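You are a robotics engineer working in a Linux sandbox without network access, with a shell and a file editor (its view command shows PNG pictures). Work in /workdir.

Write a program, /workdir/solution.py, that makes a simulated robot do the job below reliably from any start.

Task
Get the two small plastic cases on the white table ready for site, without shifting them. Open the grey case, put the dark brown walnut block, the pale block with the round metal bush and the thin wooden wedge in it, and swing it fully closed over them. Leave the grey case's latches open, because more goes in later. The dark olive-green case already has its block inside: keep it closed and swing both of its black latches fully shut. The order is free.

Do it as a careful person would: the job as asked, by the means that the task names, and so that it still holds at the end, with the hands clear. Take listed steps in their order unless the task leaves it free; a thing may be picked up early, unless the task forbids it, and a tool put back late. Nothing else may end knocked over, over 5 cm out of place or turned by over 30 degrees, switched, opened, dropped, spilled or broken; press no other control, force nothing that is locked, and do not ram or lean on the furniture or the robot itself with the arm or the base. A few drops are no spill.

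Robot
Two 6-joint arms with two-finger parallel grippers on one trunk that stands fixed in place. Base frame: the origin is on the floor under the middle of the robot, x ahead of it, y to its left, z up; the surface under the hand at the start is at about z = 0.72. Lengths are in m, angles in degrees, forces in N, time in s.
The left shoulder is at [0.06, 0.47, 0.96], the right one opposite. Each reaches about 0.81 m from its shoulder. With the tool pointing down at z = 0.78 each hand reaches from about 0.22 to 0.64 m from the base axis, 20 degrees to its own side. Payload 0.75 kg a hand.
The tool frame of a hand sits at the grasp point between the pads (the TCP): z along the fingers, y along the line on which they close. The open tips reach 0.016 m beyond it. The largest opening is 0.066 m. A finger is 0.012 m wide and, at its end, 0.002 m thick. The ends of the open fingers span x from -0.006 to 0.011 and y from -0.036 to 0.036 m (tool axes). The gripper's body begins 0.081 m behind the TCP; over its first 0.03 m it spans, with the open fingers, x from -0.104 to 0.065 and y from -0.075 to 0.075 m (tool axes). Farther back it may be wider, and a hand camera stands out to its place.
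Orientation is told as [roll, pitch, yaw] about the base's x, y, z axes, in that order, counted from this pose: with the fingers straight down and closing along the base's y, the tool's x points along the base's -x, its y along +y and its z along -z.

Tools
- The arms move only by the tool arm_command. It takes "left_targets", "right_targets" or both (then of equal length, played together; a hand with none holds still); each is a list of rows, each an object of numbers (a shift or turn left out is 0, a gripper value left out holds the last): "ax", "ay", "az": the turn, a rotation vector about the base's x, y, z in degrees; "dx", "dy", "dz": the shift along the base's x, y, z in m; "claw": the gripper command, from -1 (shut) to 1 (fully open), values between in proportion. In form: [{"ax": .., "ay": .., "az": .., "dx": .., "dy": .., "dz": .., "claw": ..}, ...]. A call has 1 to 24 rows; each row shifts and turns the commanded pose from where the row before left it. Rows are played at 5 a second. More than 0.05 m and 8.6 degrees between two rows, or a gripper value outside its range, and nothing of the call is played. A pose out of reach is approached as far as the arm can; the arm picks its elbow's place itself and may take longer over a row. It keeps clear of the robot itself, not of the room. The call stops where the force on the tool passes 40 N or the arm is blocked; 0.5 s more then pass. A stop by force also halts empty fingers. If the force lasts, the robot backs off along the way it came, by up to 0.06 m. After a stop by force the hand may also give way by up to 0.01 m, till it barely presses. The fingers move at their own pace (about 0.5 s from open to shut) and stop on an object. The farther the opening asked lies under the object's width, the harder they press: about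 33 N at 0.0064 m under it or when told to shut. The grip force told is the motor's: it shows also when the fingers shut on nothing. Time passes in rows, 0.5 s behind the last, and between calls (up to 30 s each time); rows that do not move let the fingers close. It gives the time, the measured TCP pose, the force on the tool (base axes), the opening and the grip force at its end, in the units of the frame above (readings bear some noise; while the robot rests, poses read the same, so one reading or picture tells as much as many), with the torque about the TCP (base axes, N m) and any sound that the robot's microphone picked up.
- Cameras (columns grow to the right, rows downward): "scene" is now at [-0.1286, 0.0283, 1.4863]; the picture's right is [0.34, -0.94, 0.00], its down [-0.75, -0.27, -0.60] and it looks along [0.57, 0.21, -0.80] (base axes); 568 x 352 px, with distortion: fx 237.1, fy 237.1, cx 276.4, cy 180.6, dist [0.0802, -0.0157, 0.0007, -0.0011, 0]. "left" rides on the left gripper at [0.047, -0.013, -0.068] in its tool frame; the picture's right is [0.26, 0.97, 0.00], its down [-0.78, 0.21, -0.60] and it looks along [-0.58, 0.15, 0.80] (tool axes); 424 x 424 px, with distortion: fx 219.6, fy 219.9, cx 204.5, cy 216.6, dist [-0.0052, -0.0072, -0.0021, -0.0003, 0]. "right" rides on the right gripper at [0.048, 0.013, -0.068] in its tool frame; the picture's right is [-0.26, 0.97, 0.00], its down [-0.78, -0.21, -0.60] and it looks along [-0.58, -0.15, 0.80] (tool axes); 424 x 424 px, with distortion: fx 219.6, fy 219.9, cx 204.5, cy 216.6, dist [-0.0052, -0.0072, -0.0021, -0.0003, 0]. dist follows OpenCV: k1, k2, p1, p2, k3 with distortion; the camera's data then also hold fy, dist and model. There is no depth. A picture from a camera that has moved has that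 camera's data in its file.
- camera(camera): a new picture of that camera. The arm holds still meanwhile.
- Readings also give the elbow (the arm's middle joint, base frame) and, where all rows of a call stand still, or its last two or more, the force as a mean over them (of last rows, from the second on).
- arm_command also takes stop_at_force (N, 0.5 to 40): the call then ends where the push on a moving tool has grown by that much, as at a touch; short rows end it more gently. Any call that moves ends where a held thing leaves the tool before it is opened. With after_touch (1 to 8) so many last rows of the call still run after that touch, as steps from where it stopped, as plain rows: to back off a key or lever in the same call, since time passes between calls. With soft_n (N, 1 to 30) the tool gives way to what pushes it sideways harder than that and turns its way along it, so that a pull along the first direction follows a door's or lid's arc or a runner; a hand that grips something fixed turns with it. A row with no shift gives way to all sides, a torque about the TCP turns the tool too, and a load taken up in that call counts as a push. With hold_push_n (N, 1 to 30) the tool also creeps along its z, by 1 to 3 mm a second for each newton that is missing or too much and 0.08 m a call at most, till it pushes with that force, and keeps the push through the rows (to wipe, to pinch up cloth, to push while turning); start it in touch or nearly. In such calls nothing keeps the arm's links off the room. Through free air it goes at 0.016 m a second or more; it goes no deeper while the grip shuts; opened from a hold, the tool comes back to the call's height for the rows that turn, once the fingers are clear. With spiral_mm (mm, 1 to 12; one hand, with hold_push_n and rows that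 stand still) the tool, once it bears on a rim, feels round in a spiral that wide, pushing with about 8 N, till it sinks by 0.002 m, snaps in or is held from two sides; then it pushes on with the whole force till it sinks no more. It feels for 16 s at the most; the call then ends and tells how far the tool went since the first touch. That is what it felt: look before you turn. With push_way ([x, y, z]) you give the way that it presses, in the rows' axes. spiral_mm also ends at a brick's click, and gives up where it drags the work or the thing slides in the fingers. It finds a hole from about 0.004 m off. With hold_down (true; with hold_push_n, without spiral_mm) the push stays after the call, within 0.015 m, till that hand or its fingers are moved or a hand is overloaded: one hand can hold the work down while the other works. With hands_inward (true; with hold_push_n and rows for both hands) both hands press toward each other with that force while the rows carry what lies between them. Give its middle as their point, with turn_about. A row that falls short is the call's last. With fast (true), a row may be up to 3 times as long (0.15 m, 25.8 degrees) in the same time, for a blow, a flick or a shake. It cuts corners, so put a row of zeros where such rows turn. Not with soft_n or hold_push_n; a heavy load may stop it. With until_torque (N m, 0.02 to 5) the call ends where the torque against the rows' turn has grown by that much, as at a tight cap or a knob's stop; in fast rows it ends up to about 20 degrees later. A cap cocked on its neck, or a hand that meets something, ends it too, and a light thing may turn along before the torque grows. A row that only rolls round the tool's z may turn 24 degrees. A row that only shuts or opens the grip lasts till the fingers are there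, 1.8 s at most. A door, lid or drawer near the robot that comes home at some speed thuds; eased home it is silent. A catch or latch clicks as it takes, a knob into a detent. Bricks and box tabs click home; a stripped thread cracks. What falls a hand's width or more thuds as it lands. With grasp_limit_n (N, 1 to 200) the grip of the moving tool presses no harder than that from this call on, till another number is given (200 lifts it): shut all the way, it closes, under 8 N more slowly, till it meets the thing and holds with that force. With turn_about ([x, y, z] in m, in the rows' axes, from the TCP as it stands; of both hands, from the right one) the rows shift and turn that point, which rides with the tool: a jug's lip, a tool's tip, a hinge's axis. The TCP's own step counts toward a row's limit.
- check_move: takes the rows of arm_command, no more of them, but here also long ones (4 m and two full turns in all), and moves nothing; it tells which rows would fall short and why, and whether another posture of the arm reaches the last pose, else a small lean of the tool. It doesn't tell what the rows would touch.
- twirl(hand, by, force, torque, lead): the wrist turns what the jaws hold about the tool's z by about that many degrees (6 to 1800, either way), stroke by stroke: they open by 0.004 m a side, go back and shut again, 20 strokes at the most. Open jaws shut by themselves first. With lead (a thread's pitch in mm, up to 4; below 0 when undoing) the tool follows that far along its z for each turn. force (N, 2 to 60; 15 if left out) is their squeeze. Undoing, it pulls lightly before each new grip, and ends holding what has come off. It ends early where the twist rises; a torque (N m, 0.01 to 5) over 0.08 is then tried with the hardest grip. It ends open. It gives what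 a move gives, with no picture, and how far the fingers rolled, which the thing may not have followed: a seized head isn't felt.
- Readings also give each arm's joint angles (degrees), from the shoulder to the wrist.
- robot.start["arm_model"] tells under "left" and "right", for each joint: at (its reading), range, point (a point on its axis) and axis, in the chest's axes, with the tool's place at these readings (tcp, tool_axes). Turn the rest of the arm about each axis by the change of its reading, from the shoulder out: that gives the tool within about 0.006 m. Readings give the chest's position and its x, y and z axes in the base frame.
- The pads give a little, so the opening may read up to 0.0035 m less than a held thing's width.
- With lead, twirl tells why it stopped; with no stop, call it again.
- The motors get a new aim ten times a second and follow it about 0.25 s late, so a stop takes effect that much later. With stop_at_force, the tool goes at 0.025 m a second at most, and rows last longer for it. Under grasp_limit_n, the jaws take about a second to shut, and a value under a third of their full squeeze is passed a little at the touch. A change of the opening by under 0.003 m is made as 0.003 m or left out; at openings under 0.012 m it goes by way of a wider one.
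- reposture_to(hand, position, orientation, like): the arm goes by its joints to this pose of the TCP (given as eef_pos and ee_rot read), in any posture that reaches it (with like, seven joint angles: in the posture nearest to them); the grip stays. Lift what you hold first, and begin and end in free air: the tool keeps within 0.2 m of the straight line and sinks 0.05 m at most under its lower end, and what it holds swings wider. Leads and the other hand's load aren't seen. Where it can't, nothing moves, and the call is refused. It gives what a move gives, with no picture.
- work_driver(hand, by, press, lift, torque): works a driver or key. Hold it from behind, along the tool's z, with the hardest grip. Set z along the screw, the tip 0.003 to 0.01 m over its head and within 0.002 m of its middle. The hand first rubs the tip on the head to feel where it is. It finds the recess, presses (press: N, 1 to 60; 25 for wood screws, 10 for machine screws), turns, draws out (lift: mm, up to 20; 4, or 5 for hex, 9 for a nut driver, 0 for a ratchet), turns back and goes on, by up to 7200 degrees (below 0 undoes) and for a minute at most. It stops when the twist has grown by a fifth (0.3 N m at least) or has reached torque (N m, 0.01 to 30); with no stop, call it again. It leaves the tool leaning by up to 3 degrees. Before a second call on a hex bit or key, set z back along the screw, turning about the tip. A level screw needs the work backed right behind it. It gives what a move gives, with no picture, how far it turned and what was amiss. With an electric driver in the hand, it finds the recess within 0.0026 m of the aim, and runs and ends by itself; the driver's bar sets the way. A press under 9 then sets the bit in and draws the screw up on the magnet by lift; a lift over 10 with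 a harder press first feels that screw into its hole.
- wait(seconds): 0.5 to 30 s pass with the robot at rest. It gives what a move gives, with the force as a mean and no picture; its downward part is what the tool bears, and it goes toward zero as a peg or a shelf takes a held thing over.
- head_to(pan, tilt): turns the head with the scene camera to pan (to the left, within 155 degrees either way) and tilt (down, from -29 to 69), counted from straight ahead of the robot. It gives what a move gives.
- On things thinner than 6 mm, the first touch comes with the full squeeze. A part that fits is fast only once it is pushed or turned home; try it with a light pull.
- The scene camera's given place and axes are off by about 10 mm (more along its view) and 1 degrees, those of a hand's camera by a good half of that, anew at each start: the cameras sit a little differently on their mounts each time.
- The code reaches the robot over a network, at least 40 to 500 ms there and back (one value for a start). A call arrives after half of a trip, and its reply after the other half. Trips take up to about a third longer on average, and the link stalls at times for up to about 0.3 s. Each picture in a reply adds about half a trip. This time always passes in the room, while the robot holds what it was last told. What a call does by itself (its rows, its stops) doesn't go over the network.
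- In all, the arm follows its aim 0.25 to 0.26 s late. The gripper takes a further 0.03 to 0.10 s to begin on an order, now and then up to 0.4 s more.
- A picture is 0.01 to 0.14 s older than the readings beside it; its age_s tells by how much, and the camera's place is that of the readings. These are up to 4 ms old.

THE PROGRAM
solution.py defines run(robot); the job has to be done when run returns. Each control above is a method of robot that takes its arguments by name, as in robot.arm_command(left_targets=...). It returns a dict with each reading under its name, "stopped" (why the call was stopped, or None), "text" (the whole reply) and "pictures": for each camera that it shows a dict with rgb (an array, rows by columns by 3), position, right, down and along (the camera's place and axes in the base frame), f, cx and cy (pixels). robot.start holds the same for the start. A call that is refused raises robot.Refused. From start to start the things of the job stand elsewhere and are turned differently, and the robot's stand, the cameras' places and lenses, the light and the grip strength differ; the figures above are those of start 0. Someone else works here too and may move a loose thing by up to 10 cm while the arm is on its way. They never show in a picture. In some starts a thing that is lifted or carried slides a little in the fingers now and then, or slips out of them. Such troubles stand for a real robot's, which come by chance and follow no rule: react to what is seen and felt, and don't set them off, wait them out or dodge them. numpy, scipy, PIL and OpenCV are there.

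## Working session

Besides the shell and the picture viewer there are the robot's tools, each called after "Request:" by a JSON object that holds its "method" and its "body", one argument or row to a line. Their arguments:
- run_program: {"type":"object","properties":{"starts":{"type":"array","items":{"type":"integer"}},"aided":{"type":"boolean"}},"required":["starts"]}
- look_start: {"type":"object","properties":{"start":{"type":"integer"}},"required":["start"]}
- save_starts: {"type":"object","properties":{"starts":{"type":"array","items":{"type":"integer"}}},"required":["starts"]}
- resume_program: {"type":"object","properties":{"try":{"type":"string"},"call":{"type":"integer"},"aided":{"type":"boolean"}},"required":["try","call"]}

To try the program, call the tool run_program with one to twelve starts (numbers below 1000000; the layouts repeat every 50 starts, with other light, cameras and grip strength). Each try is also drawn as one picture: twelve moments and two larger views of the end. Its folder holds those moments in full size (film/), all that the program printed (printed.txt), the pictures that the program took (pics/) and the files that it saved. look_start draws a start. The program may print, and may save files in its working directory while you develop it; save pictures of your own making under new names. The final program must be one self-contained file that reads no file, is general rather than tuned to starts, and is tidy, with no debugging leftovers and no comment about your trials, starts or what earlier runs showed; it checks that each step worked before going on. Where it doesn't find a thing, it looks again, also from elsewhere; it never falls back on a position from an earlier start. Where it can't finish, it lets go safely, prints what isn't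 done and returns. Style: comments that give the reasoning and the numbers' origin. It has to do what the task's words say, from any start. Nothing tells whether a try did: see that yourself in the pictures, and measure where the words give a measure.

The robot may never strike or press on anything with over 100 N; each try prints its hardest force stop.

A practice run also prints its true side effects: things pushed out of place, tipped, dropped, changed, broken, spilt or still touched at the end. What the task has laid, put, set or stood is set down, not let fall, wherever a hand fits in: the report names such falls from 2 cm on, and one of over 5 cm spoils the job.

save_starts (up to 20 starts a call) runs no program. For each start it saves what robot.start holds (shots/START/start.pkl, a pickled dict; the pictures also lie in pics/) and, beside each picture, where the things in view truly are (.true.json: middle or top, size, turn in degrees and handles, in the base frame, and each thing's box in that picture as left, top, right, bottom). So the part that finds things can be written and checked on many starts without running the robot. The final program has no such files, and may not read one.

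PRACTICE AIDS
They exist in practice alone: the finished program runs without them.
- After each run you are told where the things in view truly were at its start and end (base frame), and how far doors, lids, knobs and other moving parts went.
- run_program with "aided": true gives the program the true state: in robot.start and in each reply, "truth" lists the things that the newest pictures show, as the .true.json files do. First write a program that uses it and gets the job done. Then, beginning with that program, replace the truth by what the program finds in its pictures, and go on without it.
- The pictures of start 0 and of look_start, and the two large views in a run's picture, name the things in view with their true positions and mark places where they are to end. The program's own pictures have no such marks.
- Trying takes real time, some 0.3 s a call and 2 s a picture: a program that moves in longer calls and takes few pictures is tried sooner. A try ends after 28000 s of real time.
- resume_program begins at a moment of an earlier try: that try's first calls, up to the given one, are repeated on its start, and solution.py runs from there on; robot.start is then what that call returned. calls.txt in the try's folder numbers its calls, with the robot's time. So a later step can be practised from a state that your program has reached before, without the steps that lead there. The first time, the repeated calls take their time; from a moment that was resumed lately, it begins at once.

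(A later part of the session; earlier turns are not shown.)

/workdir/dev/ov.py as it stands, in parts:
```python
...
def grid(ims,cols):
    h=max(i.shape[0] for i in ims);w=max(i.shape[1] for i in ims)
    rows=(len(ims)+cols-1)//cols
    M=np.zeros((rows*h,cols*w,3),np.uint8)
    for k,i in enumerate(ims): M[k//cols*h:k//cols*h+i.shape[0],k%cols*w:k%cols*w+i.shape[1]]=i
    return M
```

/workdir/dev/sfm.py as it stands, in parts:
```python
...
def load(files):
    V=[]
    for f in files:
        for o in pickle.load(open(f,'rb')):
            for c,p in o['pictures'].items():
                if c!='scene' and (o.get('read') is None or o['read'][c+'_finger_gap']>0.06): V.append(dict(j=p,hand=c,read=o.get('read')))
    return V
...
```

```bash
cd /workdir; cat src/20_view.py src/40_calib.py; cat dev/lib.py dev/collect.py dev/t6.py dev/ov.py dev/mont.py
```

```text
# ---------------------------------------------------------------- pictures

def camera_pose(picture):
    """Place of a picture's camera and its axes (columns: right, down, along), as told."""
    axes = np.array([picture["right"], picture["down"], picture["along"]]).T
    return np.array(picture["position"], float), Rotation.from_matrix(axes).as_matrix()


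class View:
    """A picture of a hand's camera together with the pose that it was taken from."""

    def __init__(self, arm, picture):
        self.arm, self.gap = arm, arm.gap
        self.rgb = np.ascontiguousarray(picture["rgb"], np.uint8)
        self.height, self.width = self.rgb.shape[:2]
        self.focal = np.array([picture["f"], picture.get("fy", picture["f"])])
        self.centre = np.array([picture["cx"], picture["cy"]])
        self.dist = np.array(picture.get("dist", np.zeros(5)), float)
        # The told camera pose is fresher than the last move's readings, so take the joints from it.
        place, axes = camera_pose(picture)
        tool = axes @ arm.nominal_mount[1].T
        self.q = arm.polish(place - tool @ arm.nominal_mount[0], tool, arm.q)
        self.locate()
        # The square root evens out the contrast between black plastic and the white table.
        self.image = cv2.GaussianBlur(np.sqrt(self.rgb.astype(np.float32) / 255), (0, 0), 0.7)

    def locate(self):
        """Work out the camera's true pose from the arm's present calibration."""
        self.tcp, self.tool, self.joint_points, self.joint_axes = self.arm.forward(self.q + self.arm.offsets)
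        self.place = self.tcp + self.tool @ self.arm.mount[0]
        self.axes = self.tool @ self.arm.mount[1]

    def pixels(self, local):
        """Pixels of points in the camera's frame; far outside the picture for points behind it."""
        z = np.maximum(local[..., 2], 1e-4)
        x, y = np.clip(local[..., 0] / z, -1.8, 1.8), np.clip(local[..., 1] / z, -1.8, 1.8)
        k1, k2, p1, p2, k3 = self.dist
        rr = x * x + y * y
        radial = 1 + rr * (k1 + rr * (k2 + rr * k3))
        bent = np.stack([x * radial + 2 * p1 * x * y + p2 * (rr + 2 * x * x),
                         y * radial + 2 * p2 * x * y + p1 * (rr + 2 * y * y)], -1)
        return bent * self.focal + self.centre

    def project(self, points):
        return self.pixels((points - self.place) @ self.axes)

    def local_rays(self, pixels):
        """Directions (z = 1) of pixels in the camera's frame."""
        matrix = np.array([[self.focal[0], 0, self.centre[0]], [0, self.focal[1], self.centre[1]], [0, 0, 1]])
        flat = cv2.undistortPoints(np.asarray(pixels, float).reshape(-1, 1, 2), matrix, self.dist)
        return np.c_[flat.reshape(-1, 2), np.ones(len(flat))]

    def on_level(self, pixels, z):
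        """Where the pixels' rays meet the height z."""
        rays = self.local_rays(pixels) @ self.axes.T
        return self.place + rays * ((z - self.place[2]) / np.minimum(rays[:, 2], -1e-3))[:, None]

    def inside(self, pixels, border=3):
        return ((pixels[..., 0] > border) & (pixels[..., 0] < self.width - 1 - border)
                & (pixels[..., 1] > border) & (pixels[..., 1] < self.height - 1 - border))


def sample(image, pixels):
    """Bilinear values of an image at an array of pixels of any shape."""
    flat = np.asarray(pixels, np.float32).reshape(-1, 2)
    count = len(flat)
    flat = np.pad(flat, ((0, 512 - count % 512), (0, 0))).reshape(-1, 512, 2)   # remap wants a 2D map
    values = cv2.remap(image, flat, None, cv2.INTER_LINEAR, borderMode=cv2.BORDER_REPLICATE)
    return values.reshape(-1, *image.shape[2:])[:count].reshape(*pixels.shape[:-1], *image.shape[2:])


# ---------------------------------------------------------------- calibration

def feature_tracks(views):
    """Spots that show in three or more views, each as a list of (view's index, ray)."""
    sift = cv2.SIFT_create(contrastThreshold=0.008, enable_precise_upscale=True)
    rays, looks = [], []
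    for view in views:
        grey = (255 * np.sqrt(cv2.cvtColor(view.rgb, cv2.COLOR_RGB2GRAY) / 255)).astype(np.uint8)
        clear = cv2.erode(view.clear.astype(np.uint8), np.ones((9, 9), np.uint8))
        spots, look = sift.detectAndCompute(grey, clear)
        if len(spots) < 2:
            rays.append(np.zeros((0, 3)))
            looks.append(None)
            continue
        rays.append(view.local_rays([s.pt for s in spots]))
        looks.append(np.sqrt(look / look.sum(1, keepdims=True)))
    parent = {}

    def root(key):
        while parent.setdefault(key, key) != key:
            key = parent[key]
        return key

    matcher = cv2.BFMatcher()
    for a, b in itertools.combinations([k for k, look in enumerate(looks) if look is not None], 2):
        pairs = np.array([(m.queryIdx, m.trainIdx) for m, n in matcher.knnMatch(looks[a], looks[b], k=2)
                          if m.distance < 0.78 * n.distance])
        if len(pairs) < 12:
            continue
        _, fits = cv2.findEssentialMat(rays[a][pairs[:, 0], :2], rays[b][pairs[:, 1], :2], np.eye(3),
                                       cv2.RANSAC, 0.999, 1.0 / views[a].focal[0])
        if fits is not None and fits.sum() >= 12:
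            for i, j in pairs[fits.ravel() > 0]:
                parent[root((a, i))] = root((b, j))
    groups = {}
    for key in list(parent):
        groups.setdefault(root(key), []).append(key)
    return [[(k, rays[k][i]) for k, i in group] for group in groups.values()
            if len(group) >= 3 and len({k for k, _ in group}) == len(group)]


def adjust_bundle(arms, views, mount_weights):
    """Fit each arm's joint offsets and camera mount so that the tracked spots' rays meet.

    The mounts start from what the fingers told, and mount_weights says how firmly. Each view also
    gets a little play of its own, for the readings' rounding. Returns the share of rays that fit
    within a pixel and, for each arm, how far (m) a fingertip may still be off.
    """
    tracks = feature_tracks(views)
    if len(tracks) < 30:
        return 0.0, [1.0] * len(arms)
    which = np.array([k for track in tracks for k, _ in track])
    spot = np.array([n for n, track in enumerate(tracks) for _ in track])
    seen = np.array([ray for track in tracks for _, ray in track])
    count, shared, focal = len(views), 12 * len(arms), views[0].focal[0]
    first_mounts = [arm.mount for arm in arms]
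    prior = np.zeros((shared + 6 * count,) * 2)
    for n, weight in enumerate(mount_weights):
        prior[12 * n:12 * n + 6, 12 * n:12 * n + 6] = np.diag(1 / np.radians([1.2, 1.2, 1.2, 3, 3, 3]) ** 2)
        prior[12 * n + 6:12 * n + 12, 12 * n + 6:12 * n + 12] = weight
    prior[shared:, shared:] = np.diag(np.tile([0.0003 ** -2] * 3 + [0.0007 ** -2] * 3, count))
    state = np.zeros(len(prior))

    def cameras():
        for n, arm in enumerate(arms):
            own = state[12 * n:12 * n + 12]
            arm.offsets = own[:6].copy()
            arm.mount = (first_mounts[n][0] + own[6:9], turn(own[9:]) @ first_mounts[n][1])
        effect = np.c_[np.zeros((6 * count, shared)), np.eye(6 * count)]
        for k, view in enumerate(views):
            view.locate()
            block = effect[6 * k:6 * k + 6, 12 * arms.index(view.arm):]
            block[:3, :6] = cross(view.joint_axes, view.place - view.joint_points).T
            block[3:, :6] = view.joint_axes.T
            block[:3, 6:9] = block[3:, 9:12] = view.tool
        play = state[shared:].reshape(-1, 6)
        return (np.array([v.place + p[:3] for v, p in zip(views, play)])[which],
                np.array([turn(p[3:]) @ v.axes for v, p in zip(views, play)])[which], effect)

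    def total(index, values, length):
        out = np.zeros((length,) + values.shape[1:])
        np.add.at(out, index, values)
        return out

    for tolerance in (20, 8, 3, 1, 0.6):        # pixels; it narrows as the fit closes in
        places, axes, _ = cameras()
        ways = unit(np.einsum("nij,nj->ni", axes, seen))
        across = np.eye(3) - ways[:, :, None] * ways[:, None, :]
        points = np.linalg.solve(total(spot, across, len(tracks)) + 1e-9 * np.eye(3),
                                 total(spot, across @ places[:, :, None], len(tracks)))[:, :, 0]
        for _ in range(5):
            places, axes, effect = cameras()
            reach = points[spot] - places
            local = np.einsum("ni,nij->nj", reach, axes)
            depth = np.maximum(local[:, 2], 0.05)
            miss = (local[:, :2] / depth[:, None] - seen[:, :2]) * focal
            size = np.linalg.norm(miss, axis=1)
            weight = (local[:, 2] > 0.05) / (1 + (size / tolerance) ** 2) / 0.4 ** 2
            lens = np.concatenate([np.broadcast_to(np.eye(2), (len(miss), 2, 2)),
                                   -local[:, :2, None] / depth[:, None, None]], 2) * (focal / depth)[:, None, None]
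            by_point = lens @ axes.transpose(0, 2, 1)
            by_camera = np.concatenate([-by_point, cross(by_point, reach[:, None, :])], 2)
            point_t, camera_t = (weight[:, None, None] * j.transpose(0, 2, 1) for j in (by_point, by_camera))
            # The spots are taken out of the normal equations (Schur complement).
            own = total(spot, point_t @ by_point, len(tracks))
            own = np.linalg.inv(own + np.eye(3) * (1 + 1e-6 * np.trace(own, axis1=1, axis2=2))[:, None, None])
            pull = total(spot, point_t @ miss[:, :, None], len(tracks))
            link = total(spot * count + which, camera_t @ by_point, len(tracks) * count).reshape(-1, 6 * count, 3)
            normal = -np.einsum("pij,pkj->ik", link @ own, link, optimize=True)
            for k, block in enumerate(total(which, camera_t @ by_camera, count)):
                normal[6 * k:6 * k + 6, 6 * k:6 * k + 6] += block
            slope = total(which, camera_t @ miss[:, :, None], count).ravel() - (link @ own @ pull).sum(0).ravel()
            normal = effect.T @ normal @ effect + prior
            step = -np.linalg.solve(normal, effect.T @ slope + prior @ state)
            state += step
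            points -= (own @ (pull + link.transpose(0, 2, 1) @ (effect @ step)[:, None]))[:, :, 0]
    cameras()
    spread, doubts = np.linalg.inv(normal), []
    for n, arm in enumerate(arms):
        view = next(v for v in views if v.arm is arm)
        lever = cross(view.joint_axes, view.tcp - view.joint_points).T
        doubts.append(float(np.sqrt(np.trace(lever @ spread[12 * n:12 * n + 6, 12 * n:12 * n + 6] @ lever.T))))
    return float(np.mean(size < 1)), doubts
import glob,pickle,json,sys,time,os
sys.path.insert(0,'/workdir/dev')
for f in sorted(glob.glob('/workdir/src/*.py')): exec(compile(open(f).read(),f,'exec'))
from ov import grid
np.set_printoptions(suppress=True,linewidth=180)
class Fake:
    def __init__(s,start): s.start=start
def load6(s,run='006'):
    start,log=pickle.load(open(f'/workdir/runs/{run}_start{s}/log.pkl','rb'))
    r=Fake(start);arms={h:Arm(r,h) for h in('left','right')}
    V=[View(arms[h],start['pictures'][h]) for h in arms]
    for h,o,p in log:
        if h=='scene': continue
        arms[h].note(o);V.append(View(arms[h],p))
    return start,list(arms.values()),V
def truth(s):
    T={}
    for c in ['scene','left','right']:
        for t in json.load(open(f'/workdir/shots/{s}/pics/000_{c}.true.json'))['things']:
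            n=t['name']
            if 'latch' in n: n=('olive ' if t['pivot'][2]>0.78 else 'grey ')+n
            T[n]=t
    return T
S6=[0,2,3,6,7,8,11,22]
def camera_pose(picture):
    axes = np.array([picture["right"], picture["down"], picture["along"]]).T
    return np.array(picture["position"], float), Rotation.from_matrix(axes).as_matrix()
import pickle
def go(arm,p,R,claw=1):
    p=np.array(p,float); p0,Ra=arm.command
    rv=np.degrees(turn_between(Ra,R)); d=p-p0
    n=int(max(1,np.ceil(np.linalg.norm(d)/0.04),np.ceil(np.linalg.norm(rv)/7.5)))
    rows=[dict(zip(['dx','dy','dz','ax','ay','az'],map(float,np.r_[d,rv]/n)),claw=claw) for _ in range(n)]+[{}]*3
    o=arm.robot.arm_command(**{arm.side+'_targets':rows}); arm.note(o); arm.command=(p,R)
    print(arm.side,p,((arm.read[0]-p)*1000).round(1),np.degrees(arm.q).round(),o['stopped'])
LV=[([0.33,0.25,1.00],(0,15,-15)),([0.44,0.25,0.96],(0,25,-15)),([0.44,0.36,0.96],(0,12,-50)),([0.32,0.36,1.05],(-15,5,-30)),([0.27,0.28,0.93],(0,-12,0)),([0.30,0.14,0.97],(12,5,15)),([0.38,0.12,0.96],(15,5,45)),([0.33,0.12,1.04],(0,12,-20)),([0.30,0.36,1.02],(0,10,0))]
RV=[([0.33,-0.09,1.02],(0,12,15)),([0.40,-0.12,0.97],(0,18,15)),([0.42,-0.24,0.98],(0,12,50)),([0.32,-0.24,1.07],(15,5,30)),([0.26,-0.12,0.95],(0,-12,0)),([0.28,-0.02,0.99],(-5,5,-15)),([0.34,0.0,0.98],(8,-5,-40)),([0.30,-0.32,1.02],(0,10,20))]
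def run(robot):
    L=Arm(robot,'left');R=Arm(robot,'right');log=[]
    go(R,[0.30,-0.32,1.05],tool_axes(0,10,20))
    for a,V in((L,LV),(R,RV)):
        for p,r in V:
            go(a,p,tool_axes(*r)); o=robot.camera(camera=a.side); log.append((a.side,a.reply,o['pictures'][a.side]))
    o=robot.camera(camera='scene'); log.append(('scene',None,o['pictures']['scene']))
    pickle.dump((robot.start,log),open('log.pkl','wb'))
from lib import *
out={}
for s in S6:
    start,arms,V=load6(s);t=time.time();comp={}
    for a in arms:
        g=np.percentile([v.rgb.mean(2) for v in V if v.arm is a],80,axis=0)
        m=cv2.morphologyEx((g<70).astype(np.uint8),cv2.MORPH_OPEN,np.ones((3,3)))
        for v in V:
            if v.arm is a: v.clear=m==0
        comp[a.side]=g
    W=np.diag([.005**-2]*3+[.009**-2]*3)
    r=adjust_bundle(arms,V,[W,W]);print(s,r,round(time.time()-t,1))
    for a in arms:
        print('   ',np.degrees(a.offsets).round(2),((a.mount[0]-a.nominal_mount[0])*1000).round(1),np.degrees(turn_between(a.nominal_mount[1],a.mount[1])).round(2))
        out[s,a.side]=(a.mount,a.nominal_mount,comp[a.side],a.offsets)
pickle.dump(out,open('dev/mounts.pkl','wb'))
cv2.imwrite('dev/m1.png',grid([cv2.cvtColor(o[2].astype(np.uint8),cv2.COLOR_GRAY2BGR) for o in out.values()],4))
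import cv2,json,numpy as np,pickle,sys
def cam(j):
    R=np.array([j['right'],j['down'],j['along']],float)
    return R,np.array(j['position'],float),np.array([[j['f'],0,j['cx']],[0,j['fy'],j['cy']],[0,0,1]]),np.array(j['dist'],float)
def proj(j,P):
    R,c,K,d=cam(j)
    Q=(np.asarray(P,float)-c)@R.T
    uv=cv2.projectPoints(Q.reshape(-1,1,3),np.zeros(3),np.zeros(3),K,d)[0].reshape(-1,2)
    uv[(Q[:,2]<0.01)|(np.hypot(Q[:,0],Q[:,1])>1.6*Q[:,2])]=np.nan
    return uv
def box(t):
    a=np.radians(t['yaw']);R=np.array([[np.cos(a),-np.sin(a),0],[np.sin(a),np.cos(a),0],[0,0,1]])
    return np.array([t['centre']+R@(np.array([i,j,k])*np.array(t['size'])/2) for i in(-1,1) for j in(-1,1) for k in (-1,1)])
E=[(a,b) for a in range(8) for b in range(a) if bin(a^b).count('1')==1]
def line(im,j,a,b,S,col):
    uv=proj(j,np.linspace(a,b,12))
    for p,q in zip(uv,uv[1:]):
        if np.isfinite(p+q).all(): cv2.line(im,tuple(((p+.5)*S-.5).round().astype(int).tolist()),tuple(((q+.5)*S-.5).round().astype(int).tolist()),col,1)
def draw(j,rgb,T,S=2):
    im=cv2.resize(rgb[...,::-1],None,fx=S,fy=S,interpolation=cv2.INTER_CUBIC)
    im=(255*(im/255.)**0.7).astype(np.uint8)
    for t in T:
        if 'size' in t and t['name'] in('rough walnut block','bushed block','oak wedge'):
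            B=box(t)
            for a,b in E: line(im,j,B[a],B[b],S,(0,0,255))
        for p in t.get('handles',[])+([t['pivot']] if 'pivot' in t else [])+([t['centre']] if 'bush' in t['name'] else []):
            u=proj(j,[p])[0]
            if np.isfinite(u).all(): cv2.circle(im,tuple((u*S).astype(int).tolist()),3,(0,255,0),-1)
    return im
def grid(ims,cols):
    h=max(i.shape[0] for i in ims);w=max(i.shape[1] for i in ims)
    rows=(len(ims)+cols-1)//cols
    M=np.zeros((rows*h,cols*w,3),np.uint8)
    for k,i in enumerate(ims): M[k//cols*h:k//cols*h+i.shape[0],k%cols*w:k%cols*w+i.shape[1]]=i
    return M
import cv2,sys,numpy as np
def mont(files,out,cols,scale=1):
    ims=[cv2.imread(f) for f in files]
    ims=[cv2.resize(i,None,fx=scale,fy=scale,interpolation=cv2.INTER_CUBIC) for i in ims]
    h=max(i.shape[0] for i in ims);w=max(i.shape[1] for i in ims)
    rows=(len(ims)+cols-1)//cols
    M=np.zeros((rows*h,cols*w,3),np.uint8)
    for k,i in enumerate(ims):
        M[k//cols*h:k//cols*h+i.shape[0],k%cols*w:k%cols*w+i.shape[1]]=i
        cv2.putText(M,files[k][-28:],(k%cols*w+3,k//cols*h+12),0,0.4,(0,255,255),1)
    cv2.imwrite(out,M)
if __name__=='__main__':
    mont(sys.argv[4:],sys.argv[1],int(sys.argv[2]),float(sys.argv[3]))
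```

View /workdir/start0/pics/000_scene.png

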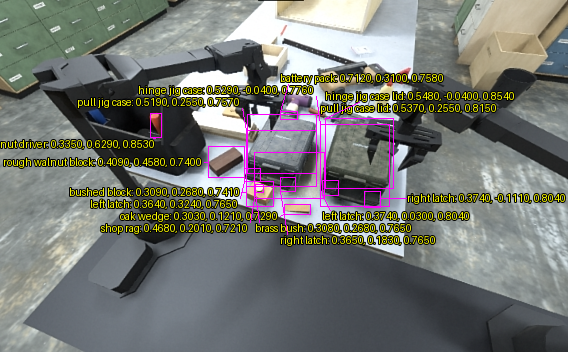

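```bash
cd /workdir; ls runs/006_start0 runs/006_start0/pics | head -60; cat shots/0/pics/000_scene.true.json | head -c 5000
```

```text
runs/006_start0:
calls.txt
film
film.png
log.pkl
pics
printed.txt
solution.py

runs/006_start0/pics:
000_left.json
000_left.png
000_right.json
000_right.png
000_scene.json
000_scene.png
003_left.json
003_left.png
006_left.json
006_left.png
008_left.json
008_left.png
010_left.json
010_left.png
013_left.json
013_left.png
015_left.json
015_left.png
017_left.json
017_left.png
020_left.json
020_left.png
022_left.json
022_left.png
025_right.json
025_right.png
027_right.json
027_right.png
029_right.json
029_right.png
032_right.json
032_right.png
034_right.json
034_right.png
036_right.json
036_right.png
039_right.json
039_right.png
041_right.json
041_right.png
042_scene.json
042_scene.png
{"time_s": 0.0, "things": [{"name": "rough walnut block", "centre": [0.409, 0.458, 0.74], "size": [0.13, 0.06, 0.04], "yaw": -28.0, "tilt": 0, "foot_top_z": [0.72, 0.76], "box": [208, 146, 244, 177]}, {"name": "bushed block", "centre": [0.309, 0.268, 0.741], "size": [0.08, 0.06, 0.04], "yaw": 85.0, "tilt": 1, "foot_top_z": [0.72, 0.761], "box": [246, 181, 273, 206]}, {"name": "left latch", "centre": [0.374, 0.03, 0.804], "handles": [[0.351, 0.03, 0.805]], "moves": "turns", "axis": [0.0, -1.0, 0.0], "pivot": [0.402, 0.03, 0.796], "now": 70.0, "shut_open": [0.0, 70.0], "box": [322, 180, 338, 195]}, {"name": "right latch", "centre": [0.374, -0.111, 0.804], "handles": [[0.351, -0.111, 0.804]], "moves": "turns", "axis": [0.0, -1.0, 0.0], "pivot": [0.402, -0.111, 0.795], "now": 70.0, "shut_open": [0.0, 70.0], "box": [364, 191, 380, 207]}, {"name": "oak wedge", "centre": [0.303, 0.121, 0.729], "size": [0.09, 0.03, 0.018], "yaw": 101.0, "tilt": 0, "foot_top_z": [0.72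, 0.738], "box": [284, 204, 310, 214]}, {"name": "left latch", "centre": [0.364, 0.324, 0.765], "handles": [[0.34, 0.324, 0.765]], "moves": "turns", "axis": [0.01, -1.0, 0.0], "pivot": [0.391, 0.324, 0.756], "now": 70.0, "shut_open": [0.0, 70.0], "box": [244, 168, 260, 181]}, {"name": "brass bush", "centre": [0.308, 0.268, 0.765], "moves": "slides", "axis": [0.02, 0.0, -1.0], "now": 0.0, "shut_open": [0.0, 0.016], "box": [255, 184, 263, 192]}, {"name": "pull jig case lid", "centre": [0.537, 0.255, 0.815], "handles": [[0.392, 0.254, 0.804]], "moves": "turns", "axis": [-0.01, 1.0, 0.0], "pivot": [0.683, 0.256, 0.795], "now": -0.0, "shut_open": [0.0, 105.0], "box": [247, 114, 316, 173]}, {"name": "hinge jig case lid", "centre": [0.548, -0.04, 0.854], "handles": [[0.402, -0.04, 0.843]], "moves": "turns", "axis": [0.0, 1.0, 0.0], "pivot": [0.693, -0.04, 0.833], "now": -0.0, "shut_open": [0.0, 105.0], "box": [325, 118, 393, 188]}, {"name": "right latch", "centre": [0.365, 0.183, 0.765], "handles": [[0.341, 0.183, 0.765]], "moves": "turns", "axis": [0.01, -1.0, 0.0], "pivot": [0.392, 0.183, 0.756], "now": 70.0, "shut_open": [0.0, 70.0], "box": [280, 177, 295, 191]}, {"name": "pull jig case", "centre": [0.519, 0.255, 0.757], "size": [0.21, 0.321, 0.072], "yaw": -90.0, "tilt": 0, "foot_top_z": [0.721, 0.794], "box": [246, 130, 316, 186]}, {"name": "shop rag", "centre": [0.468, 0.201, 0.721], "corners": [[0.332, 0.31, 0.721], [0.373, 0.054, 0.721], [0.613, 0.09, 0.721], [0.572, 0.345, 0.721]], "top_z": 0.722, "own_corners": [[0.613, 0.09, 0.721], [0.572, 0.345, 0.721], [0.332, 0.31, 0.721], [0.373, 0.054, 0.721]], "lies_open": 1.0, "box": [254, 152, 324, 198]}, {"name": "hinge jig case", "centre": [0.529, -0.04, 0.776], "size": [0.21, 0.321, 0.112], "yaw": -90.0, "tilt": 0, "foot_top_z":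 [0.72, 0.833], "box": [320, 124, 389, 206]}, {"name": "nut driver", "centre": [0.335, 0.629, 0.853], "size": [0.03, 0.03, 0.245], "yaw": 90.0, "tilt": 0, "foot_top_z": [0.731, 0.976], "box": [150, 113, 161, 137]}, {"name": "battery pack", "centre": [0.712, 0.31, 0.758], "size": [0.112, 0.074, 0.06], "yaw": 90.0, "tilt": 87, "foot_top_z": [0.719, 0.796], "box": [280, 111, 297, 119]}]}
```

```bash
cd /workdir; python3 dev/mont.py dev/m1.png 3 1.2 runs/006_start0/pics/0{03,06,08,10,13,15,17,20,22}_left.png; python3 dev/mont.py dev/m2.png 3 1.2 runs/006_start0/pics/0{00,25,27,29,32,34,36,39,41}_right.png
```

```text
(no output)
```

View /workdir/dev/m1.png

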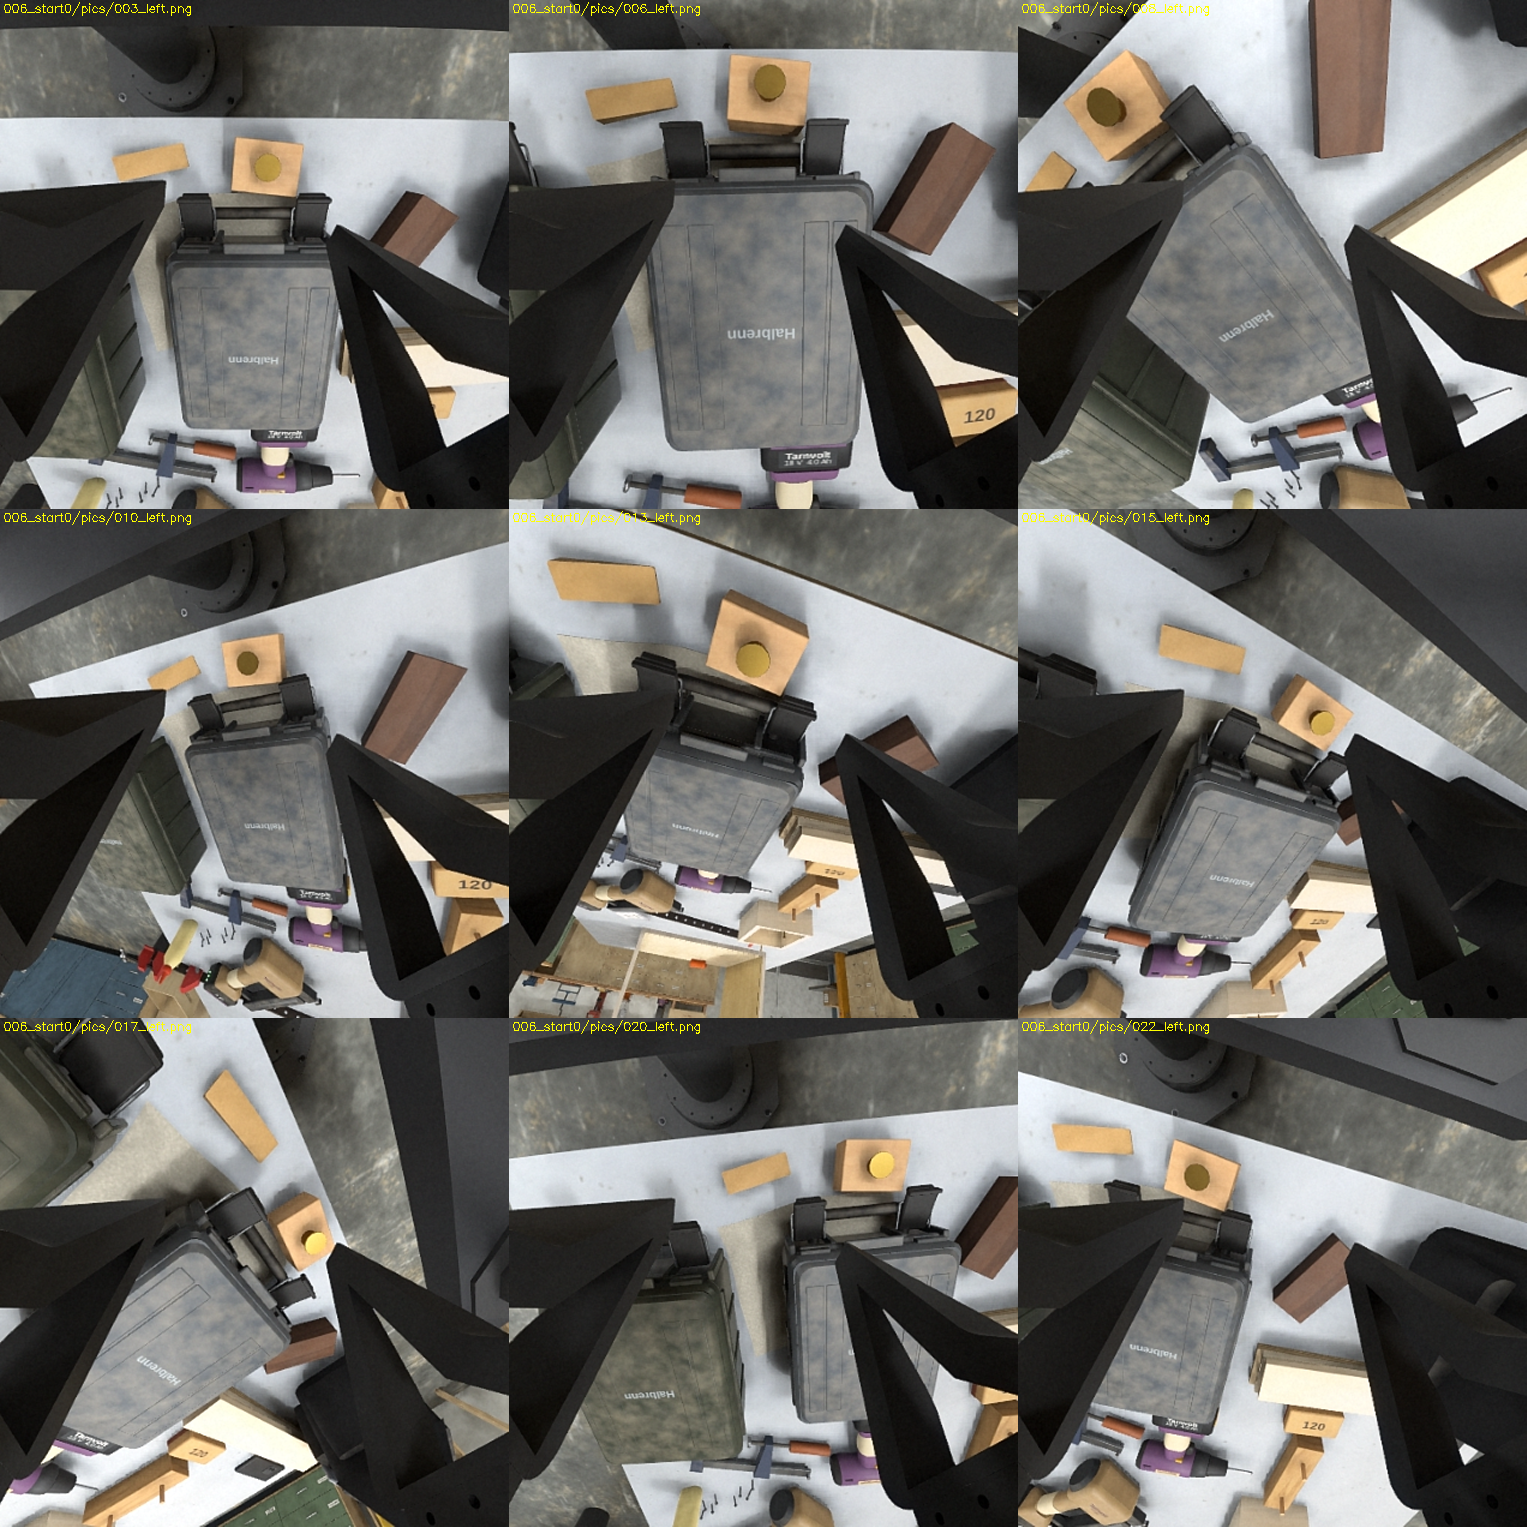

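View /workdir/dev/m2.png

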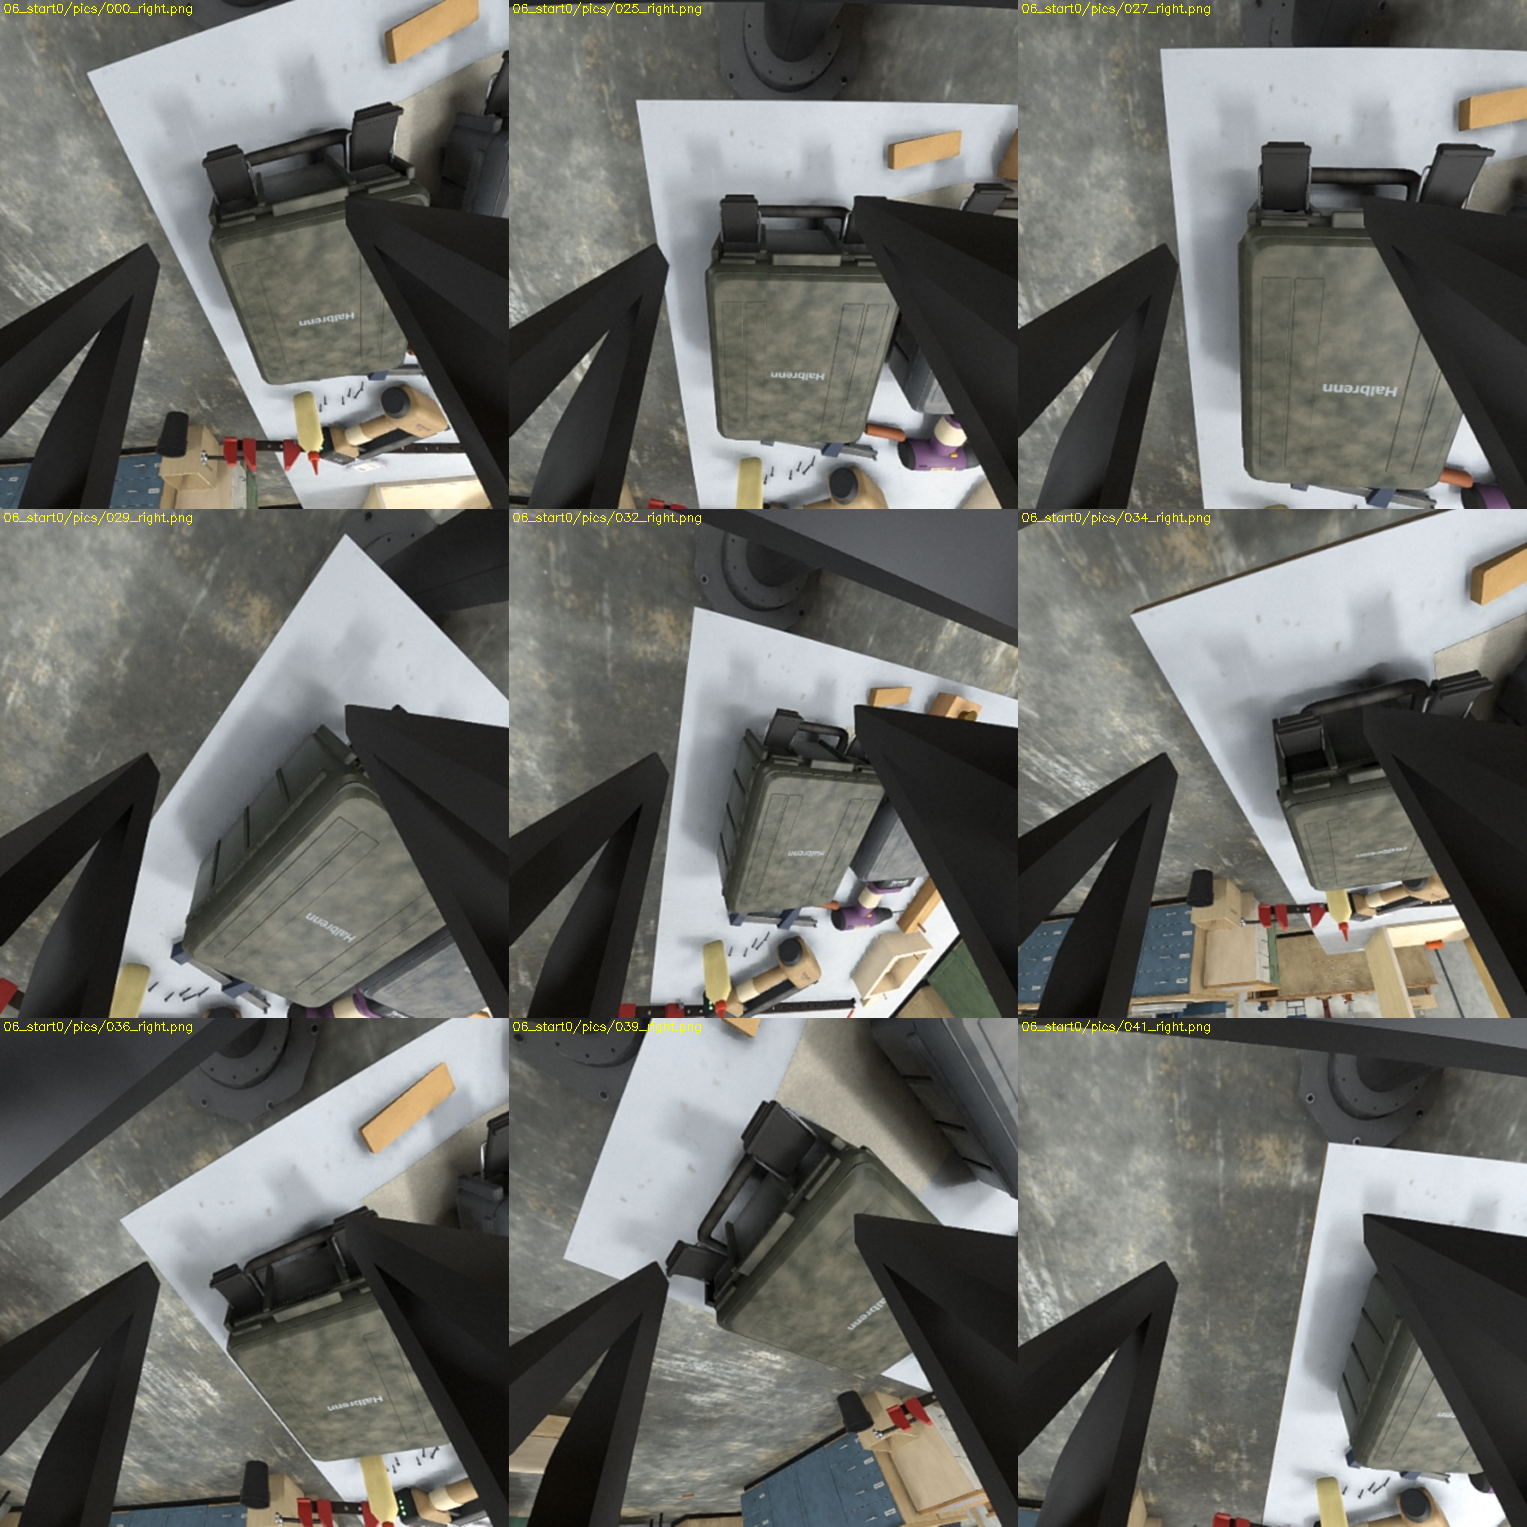

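```bash
cd /workdir; ls runs/003_start0/pics runs/004_start0/pics | grep png | tr '\n' ' '; python3 - <<'E'
import json,glob
for f in sorted(glob.glob('runs/00[34]_start0/pics/*_[lr]*.json')):
    if 'true' in f: continue
    j=json.load(open(f)); print(f[5:],[round(x,2) for x in j['position']],[round(x,2) for x in j['along']])
E
```

```text
000_left.png 000_right.png 000_scene.png 002_left.png 005_left.png 007_left.png 010_left.png 012_left.png 014_left.png 017_left.png 019_left.png 021_right.png 024_right.png 026_right.png 028_right.png 031_scene.png 033_scene.png 000_left.png 000_right.png 000_scene.png 002_left.png 004_left.png 008_left.png 011_left.png 015_left.png 018_left.png 022_left.png 024_left.png 026_right.png 028_right.png 032_right.png 035_right.png 039_right.png 042_right.png 046_right.png 048_right.png 050_right.png 053_left.png 055_left.png 057_left.png 059_left.png 062_left.png 064_left.png 066_left.png 068_left.png 071_left.png 073_left.png 075_left.png 077_left.png 080_left.png 082_left.png 085_left.png 087_left.png 089_left.png 092_left.png 094_left.png 096_left.png 099_left.png 101_left.png 103_right.png 105_right.png 108_right.png 110_right.png 112_right.png 114_right.png 117_right.png 119_right.png 121_right.png 124_right.png 126_right.png 128_right.png 131_right.png 132_scene.png 003_start0/pics/000_left.json [0.33, 0.26, 1.08] [0.57, 0.16, -0.81]
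003_start0/pics/000_right.json [0.3, -0.07, 1.08] [0.57, -0.16, -0.81]
003_start0/pics/002_left.json [0.29, 0.24, 1.01] [0.56, 0.16, -0.81]
003_start0/pics/005_left.json [0.32, 0.24, 0.94] [0.58, 0.15, -0.8]
003_start0/pics/007_left.json [0.28, 0.24, 0.87] [0.86, 0.16, -0.49]
003_start0/pics/010_left.json [0.26, 0.27, 0.84] [0.96, -0.1, -0.24]
003_start0/pics/012_left.json [0.32, 0.36, 0.97] [0.51, -0.31, -0.8]
003_start0/pics/014_left.json [0.41, 0.47, 0.97] [0.14, -0.59, -0.8]
003_start0/pics/017_left.json [0.41, 0.49, 0.88] [0.14, -0.82, -0.55]
003_start0/pics/019_left.json [0.3, 0.41, 1.06] [0.58, -0.06, -0.82]
003_start0/pics/021_right.json [0.3, -0.03, 1.0] [0.58, -0.14, -0.8]
003_start0/pics/024_right.json [0.25, -0.13, 0.9] [0.81, 0.13, -0.57]
003_start0/pics/026_right.json [0.33, -0.22, 0.95] [0.33, 0.5, -0.8]
003_start0/pics/028_right.json [0.37, -0.27, 0.85] [0.13, 0.87, -0.48]
004_start0/pics/000_left.json [0.33, 0.26, 1.08] [0.57, 0.16, -0.81]
004_start0/pics/000_right.json [0.3, -0.07, 1.08] [0.57, -0.16, -0.81]
004_start0/pics/002_left.json [0.24, 0.42, 1.06] [0.35, 0.15, -0.93]
004_start0/pics/004_left.json [0.27, 0.43, 0.95] [0.02, 0.15, -0.99]
004_start0/pics/008_left.json [0.27, 0.43, 0.95] [0.02, 0.14, -0.99]
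004_start0/pics/011_left.json [0.27, 0.43, 0.95] [0.02, 0.15, -0.99]
004_start0/pics/015_left.json [0.27, 0.43, 0.95] [0.02, 0.15, -0.99]
004_start0/pics/018_left.json [0.27, 0.43, 0.95] [0.02, 0.15, -0.99]
004_start0/pics/022_left.json [0.27, 0.43, 0.95] [0.02, 0.15, -0.99]
004_start0/pics/024_left.json [0.24, 0.43, 1.05] [0.33, 0.15, -0.93]
004_start0/pics/026_right.json [0.24, -0.01, 1.06] [0.36, -0.15, -0.92]
004_start0/pics/028_right.json [0.27, -0.01, 0.99] [0.02, -0.16, -0.99]
004_start0/pics/032_right.json [0.27, -0.01, 0.99] [0.02, -0.16, -0.99]
004_start0/pics/035_right.json [0.27, -0.01, 0.99] [0.02, -0.16, -0.99]
004_start0/pics/039_right.json [0.27, -0.01, 0.98] [0.02, -0.15, -0.99]
004_start0/pics/042_right.json [0.27, -0.01, 0.98] [0.02, -0.16, -0.99]
004_start0/pics/046_right.json [0.27, -0.01, 0.98] [0.02, -0.16, -0.99]
004_start0/pics/048_right.json [0.24, -0.01, 1.04] [0.33, -0.18, -0.93]
004_start0/pics/050_right.json [0.3, -0.2, 1.08] [0.36, -0.03, -0.93]
004_start0/pics/053_left.json [0.3, 0.24, 1.08] [0.35, 0.15, -0.92]
004_start0/pics/055_left.json [0.36, 0.24, 1.08] [0.22, 0.1, -0.97]
004_start0/pics/057_left.json [0.43, 0.24, 1.08] [0.21, 0.09, -0.97]
004_start0/pics/059_left.json [0.41, 0.24, 1.0] [0.19, 0.11, -0.98]
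004_start0/pics/062_left.json [0.4, 0.24, 0.97] [0.22, 0.09, -0.97]
004_start0/pics/064_left.json [0.34, 0.25, 0.95] [0.43, 0.04, -0.9]
004_start0/pics/066_left.json [0.29, 0.25, 0.94] [0.58, 0.0, -0.82]
004_start0/pics/068_left.json [0.24, 0.25, 0.93] [0.71, -0.03, -0.7]
004_start0/pics/071_left.json [0.23, 0.26, 0.88] [0.83, -0.07, -0.55]
004_start0/pics/073_left.json [0.21, 0.26, 0.85] [0.94, -0.1, -0.32]
004_start0/pics/075_left.json [0.25, 0.21, 0.9] [0.73, -0.05, -0.68]
004_start0/pics/077_left.json [0.28, 0.13, 0.93] [0.55, 0.25, -0.8]
004_start0/pics/080_left.json [0.32, 0.1, 0.97] [0.43, 0.42, -0.8]
004_start0/pics/082_left.json [0.33, 0.21, 0.98] [0.42, 0.17, -0.89]
004_start0/pics/085_left.json [0.28, 0.34, 0.92] [0.56, -0.16, -0.82]
004_start0/pics/087_left.json [0.32, 0.4, 0.92] [0.41, -0.43, -0.81]
004_start0/pics/089_left.json [0.38, 0.45, 0.92] [0.14, -0.59, -0.8]
004_start0/pics/092_left.json [0.42, 0.43, 1.0] [0.33, -0.31, -0.89]
004_start0/pics/094_left.json [0.42, 0.41, 1.08] [0.36, -0.12, -0.93]
004_start0/pics/096_left.json [0.33, 0.35, 1.15] [0.36, 0.02, -0.93]
004_start0/pics/099_left.json [0.3, 0.16, 1.13] [0.38, -0.05, -0.92]
004_start0/pics/101_left.json [0.31, 0.33, 1.13] [0.33, 0.16, -0.93]
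004_start0/pics/103_right.json [0.3, -0.04, 1.1] [0.38, -0.05, -0.92]
004_start0/pics/105_right.json [0.3, -0.04, 1.1] [0.37, -0.05, -0.93]
004_start0/pics/108_right.json [0.3, -0.04, 1.01] [0.34, -0.08, -0.94]
004_start0/pics/110_right.json [0.23, -0.04, 0.98] [0.57, -0.01, -0.82]
004_start0/pics/112_right.json [0.15, -0.05, 0.95] [0.71, 0.03, -0.71]
004_start0/pics/114_right.json [0.12, -0.05, 0.9] [0.87, 0.08, -0.49]
004_start0/pics/117_right.json [0.12, -0.06, 0.88] [0.91, 0.13, -0.39]
004_start0/pics/119_right.json [0.16, -0.14, 0.92] [0.61, 0.26, -0.75]
004_start0/pics/121_right.json [0.21, -0.21, 0.94] [0.44, 0.41, -0.8]
004_start0/pics/124_right.json [0.29, -0.23, 1.0] [0.17, 0.44, -0.88]
004_start0/pics/126_right.json [0.3, -0.21, 1.1] [0.33, 0.23, -0.92]
004_start0/pics/128_right.json [0.2, 0.04, 1.05] [0.48, -0.03, -0.88]
004_start0/pics/131_right.json [0.21, -0.3, 1.15] [0.44, 0.13, -0.89]
```

```bash
cd /workdir; python3 - <<'E'
import cv2,sys,numpy as np
sys.path.insert(0,'dev')
from ov import grid
fs=['003_start0/pics/010_left','003_start0/pics/007_left','003_start0/pics/017_left','003_start0/pics/028_right']
ims=[]
for f in fs:
    i=cv2.imread('runs/'+f+'.png'); i=cv2.resize(i,None,fx=1.8,fy=1.8,interpolation=cv2.INTER_CUBIC); ims.append((255*(i/255.)**0.55).astype(np.uint8))
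cv2.imwrite('dev/m1.png',grid(ims,2))
E
```

```text
(no output)
```

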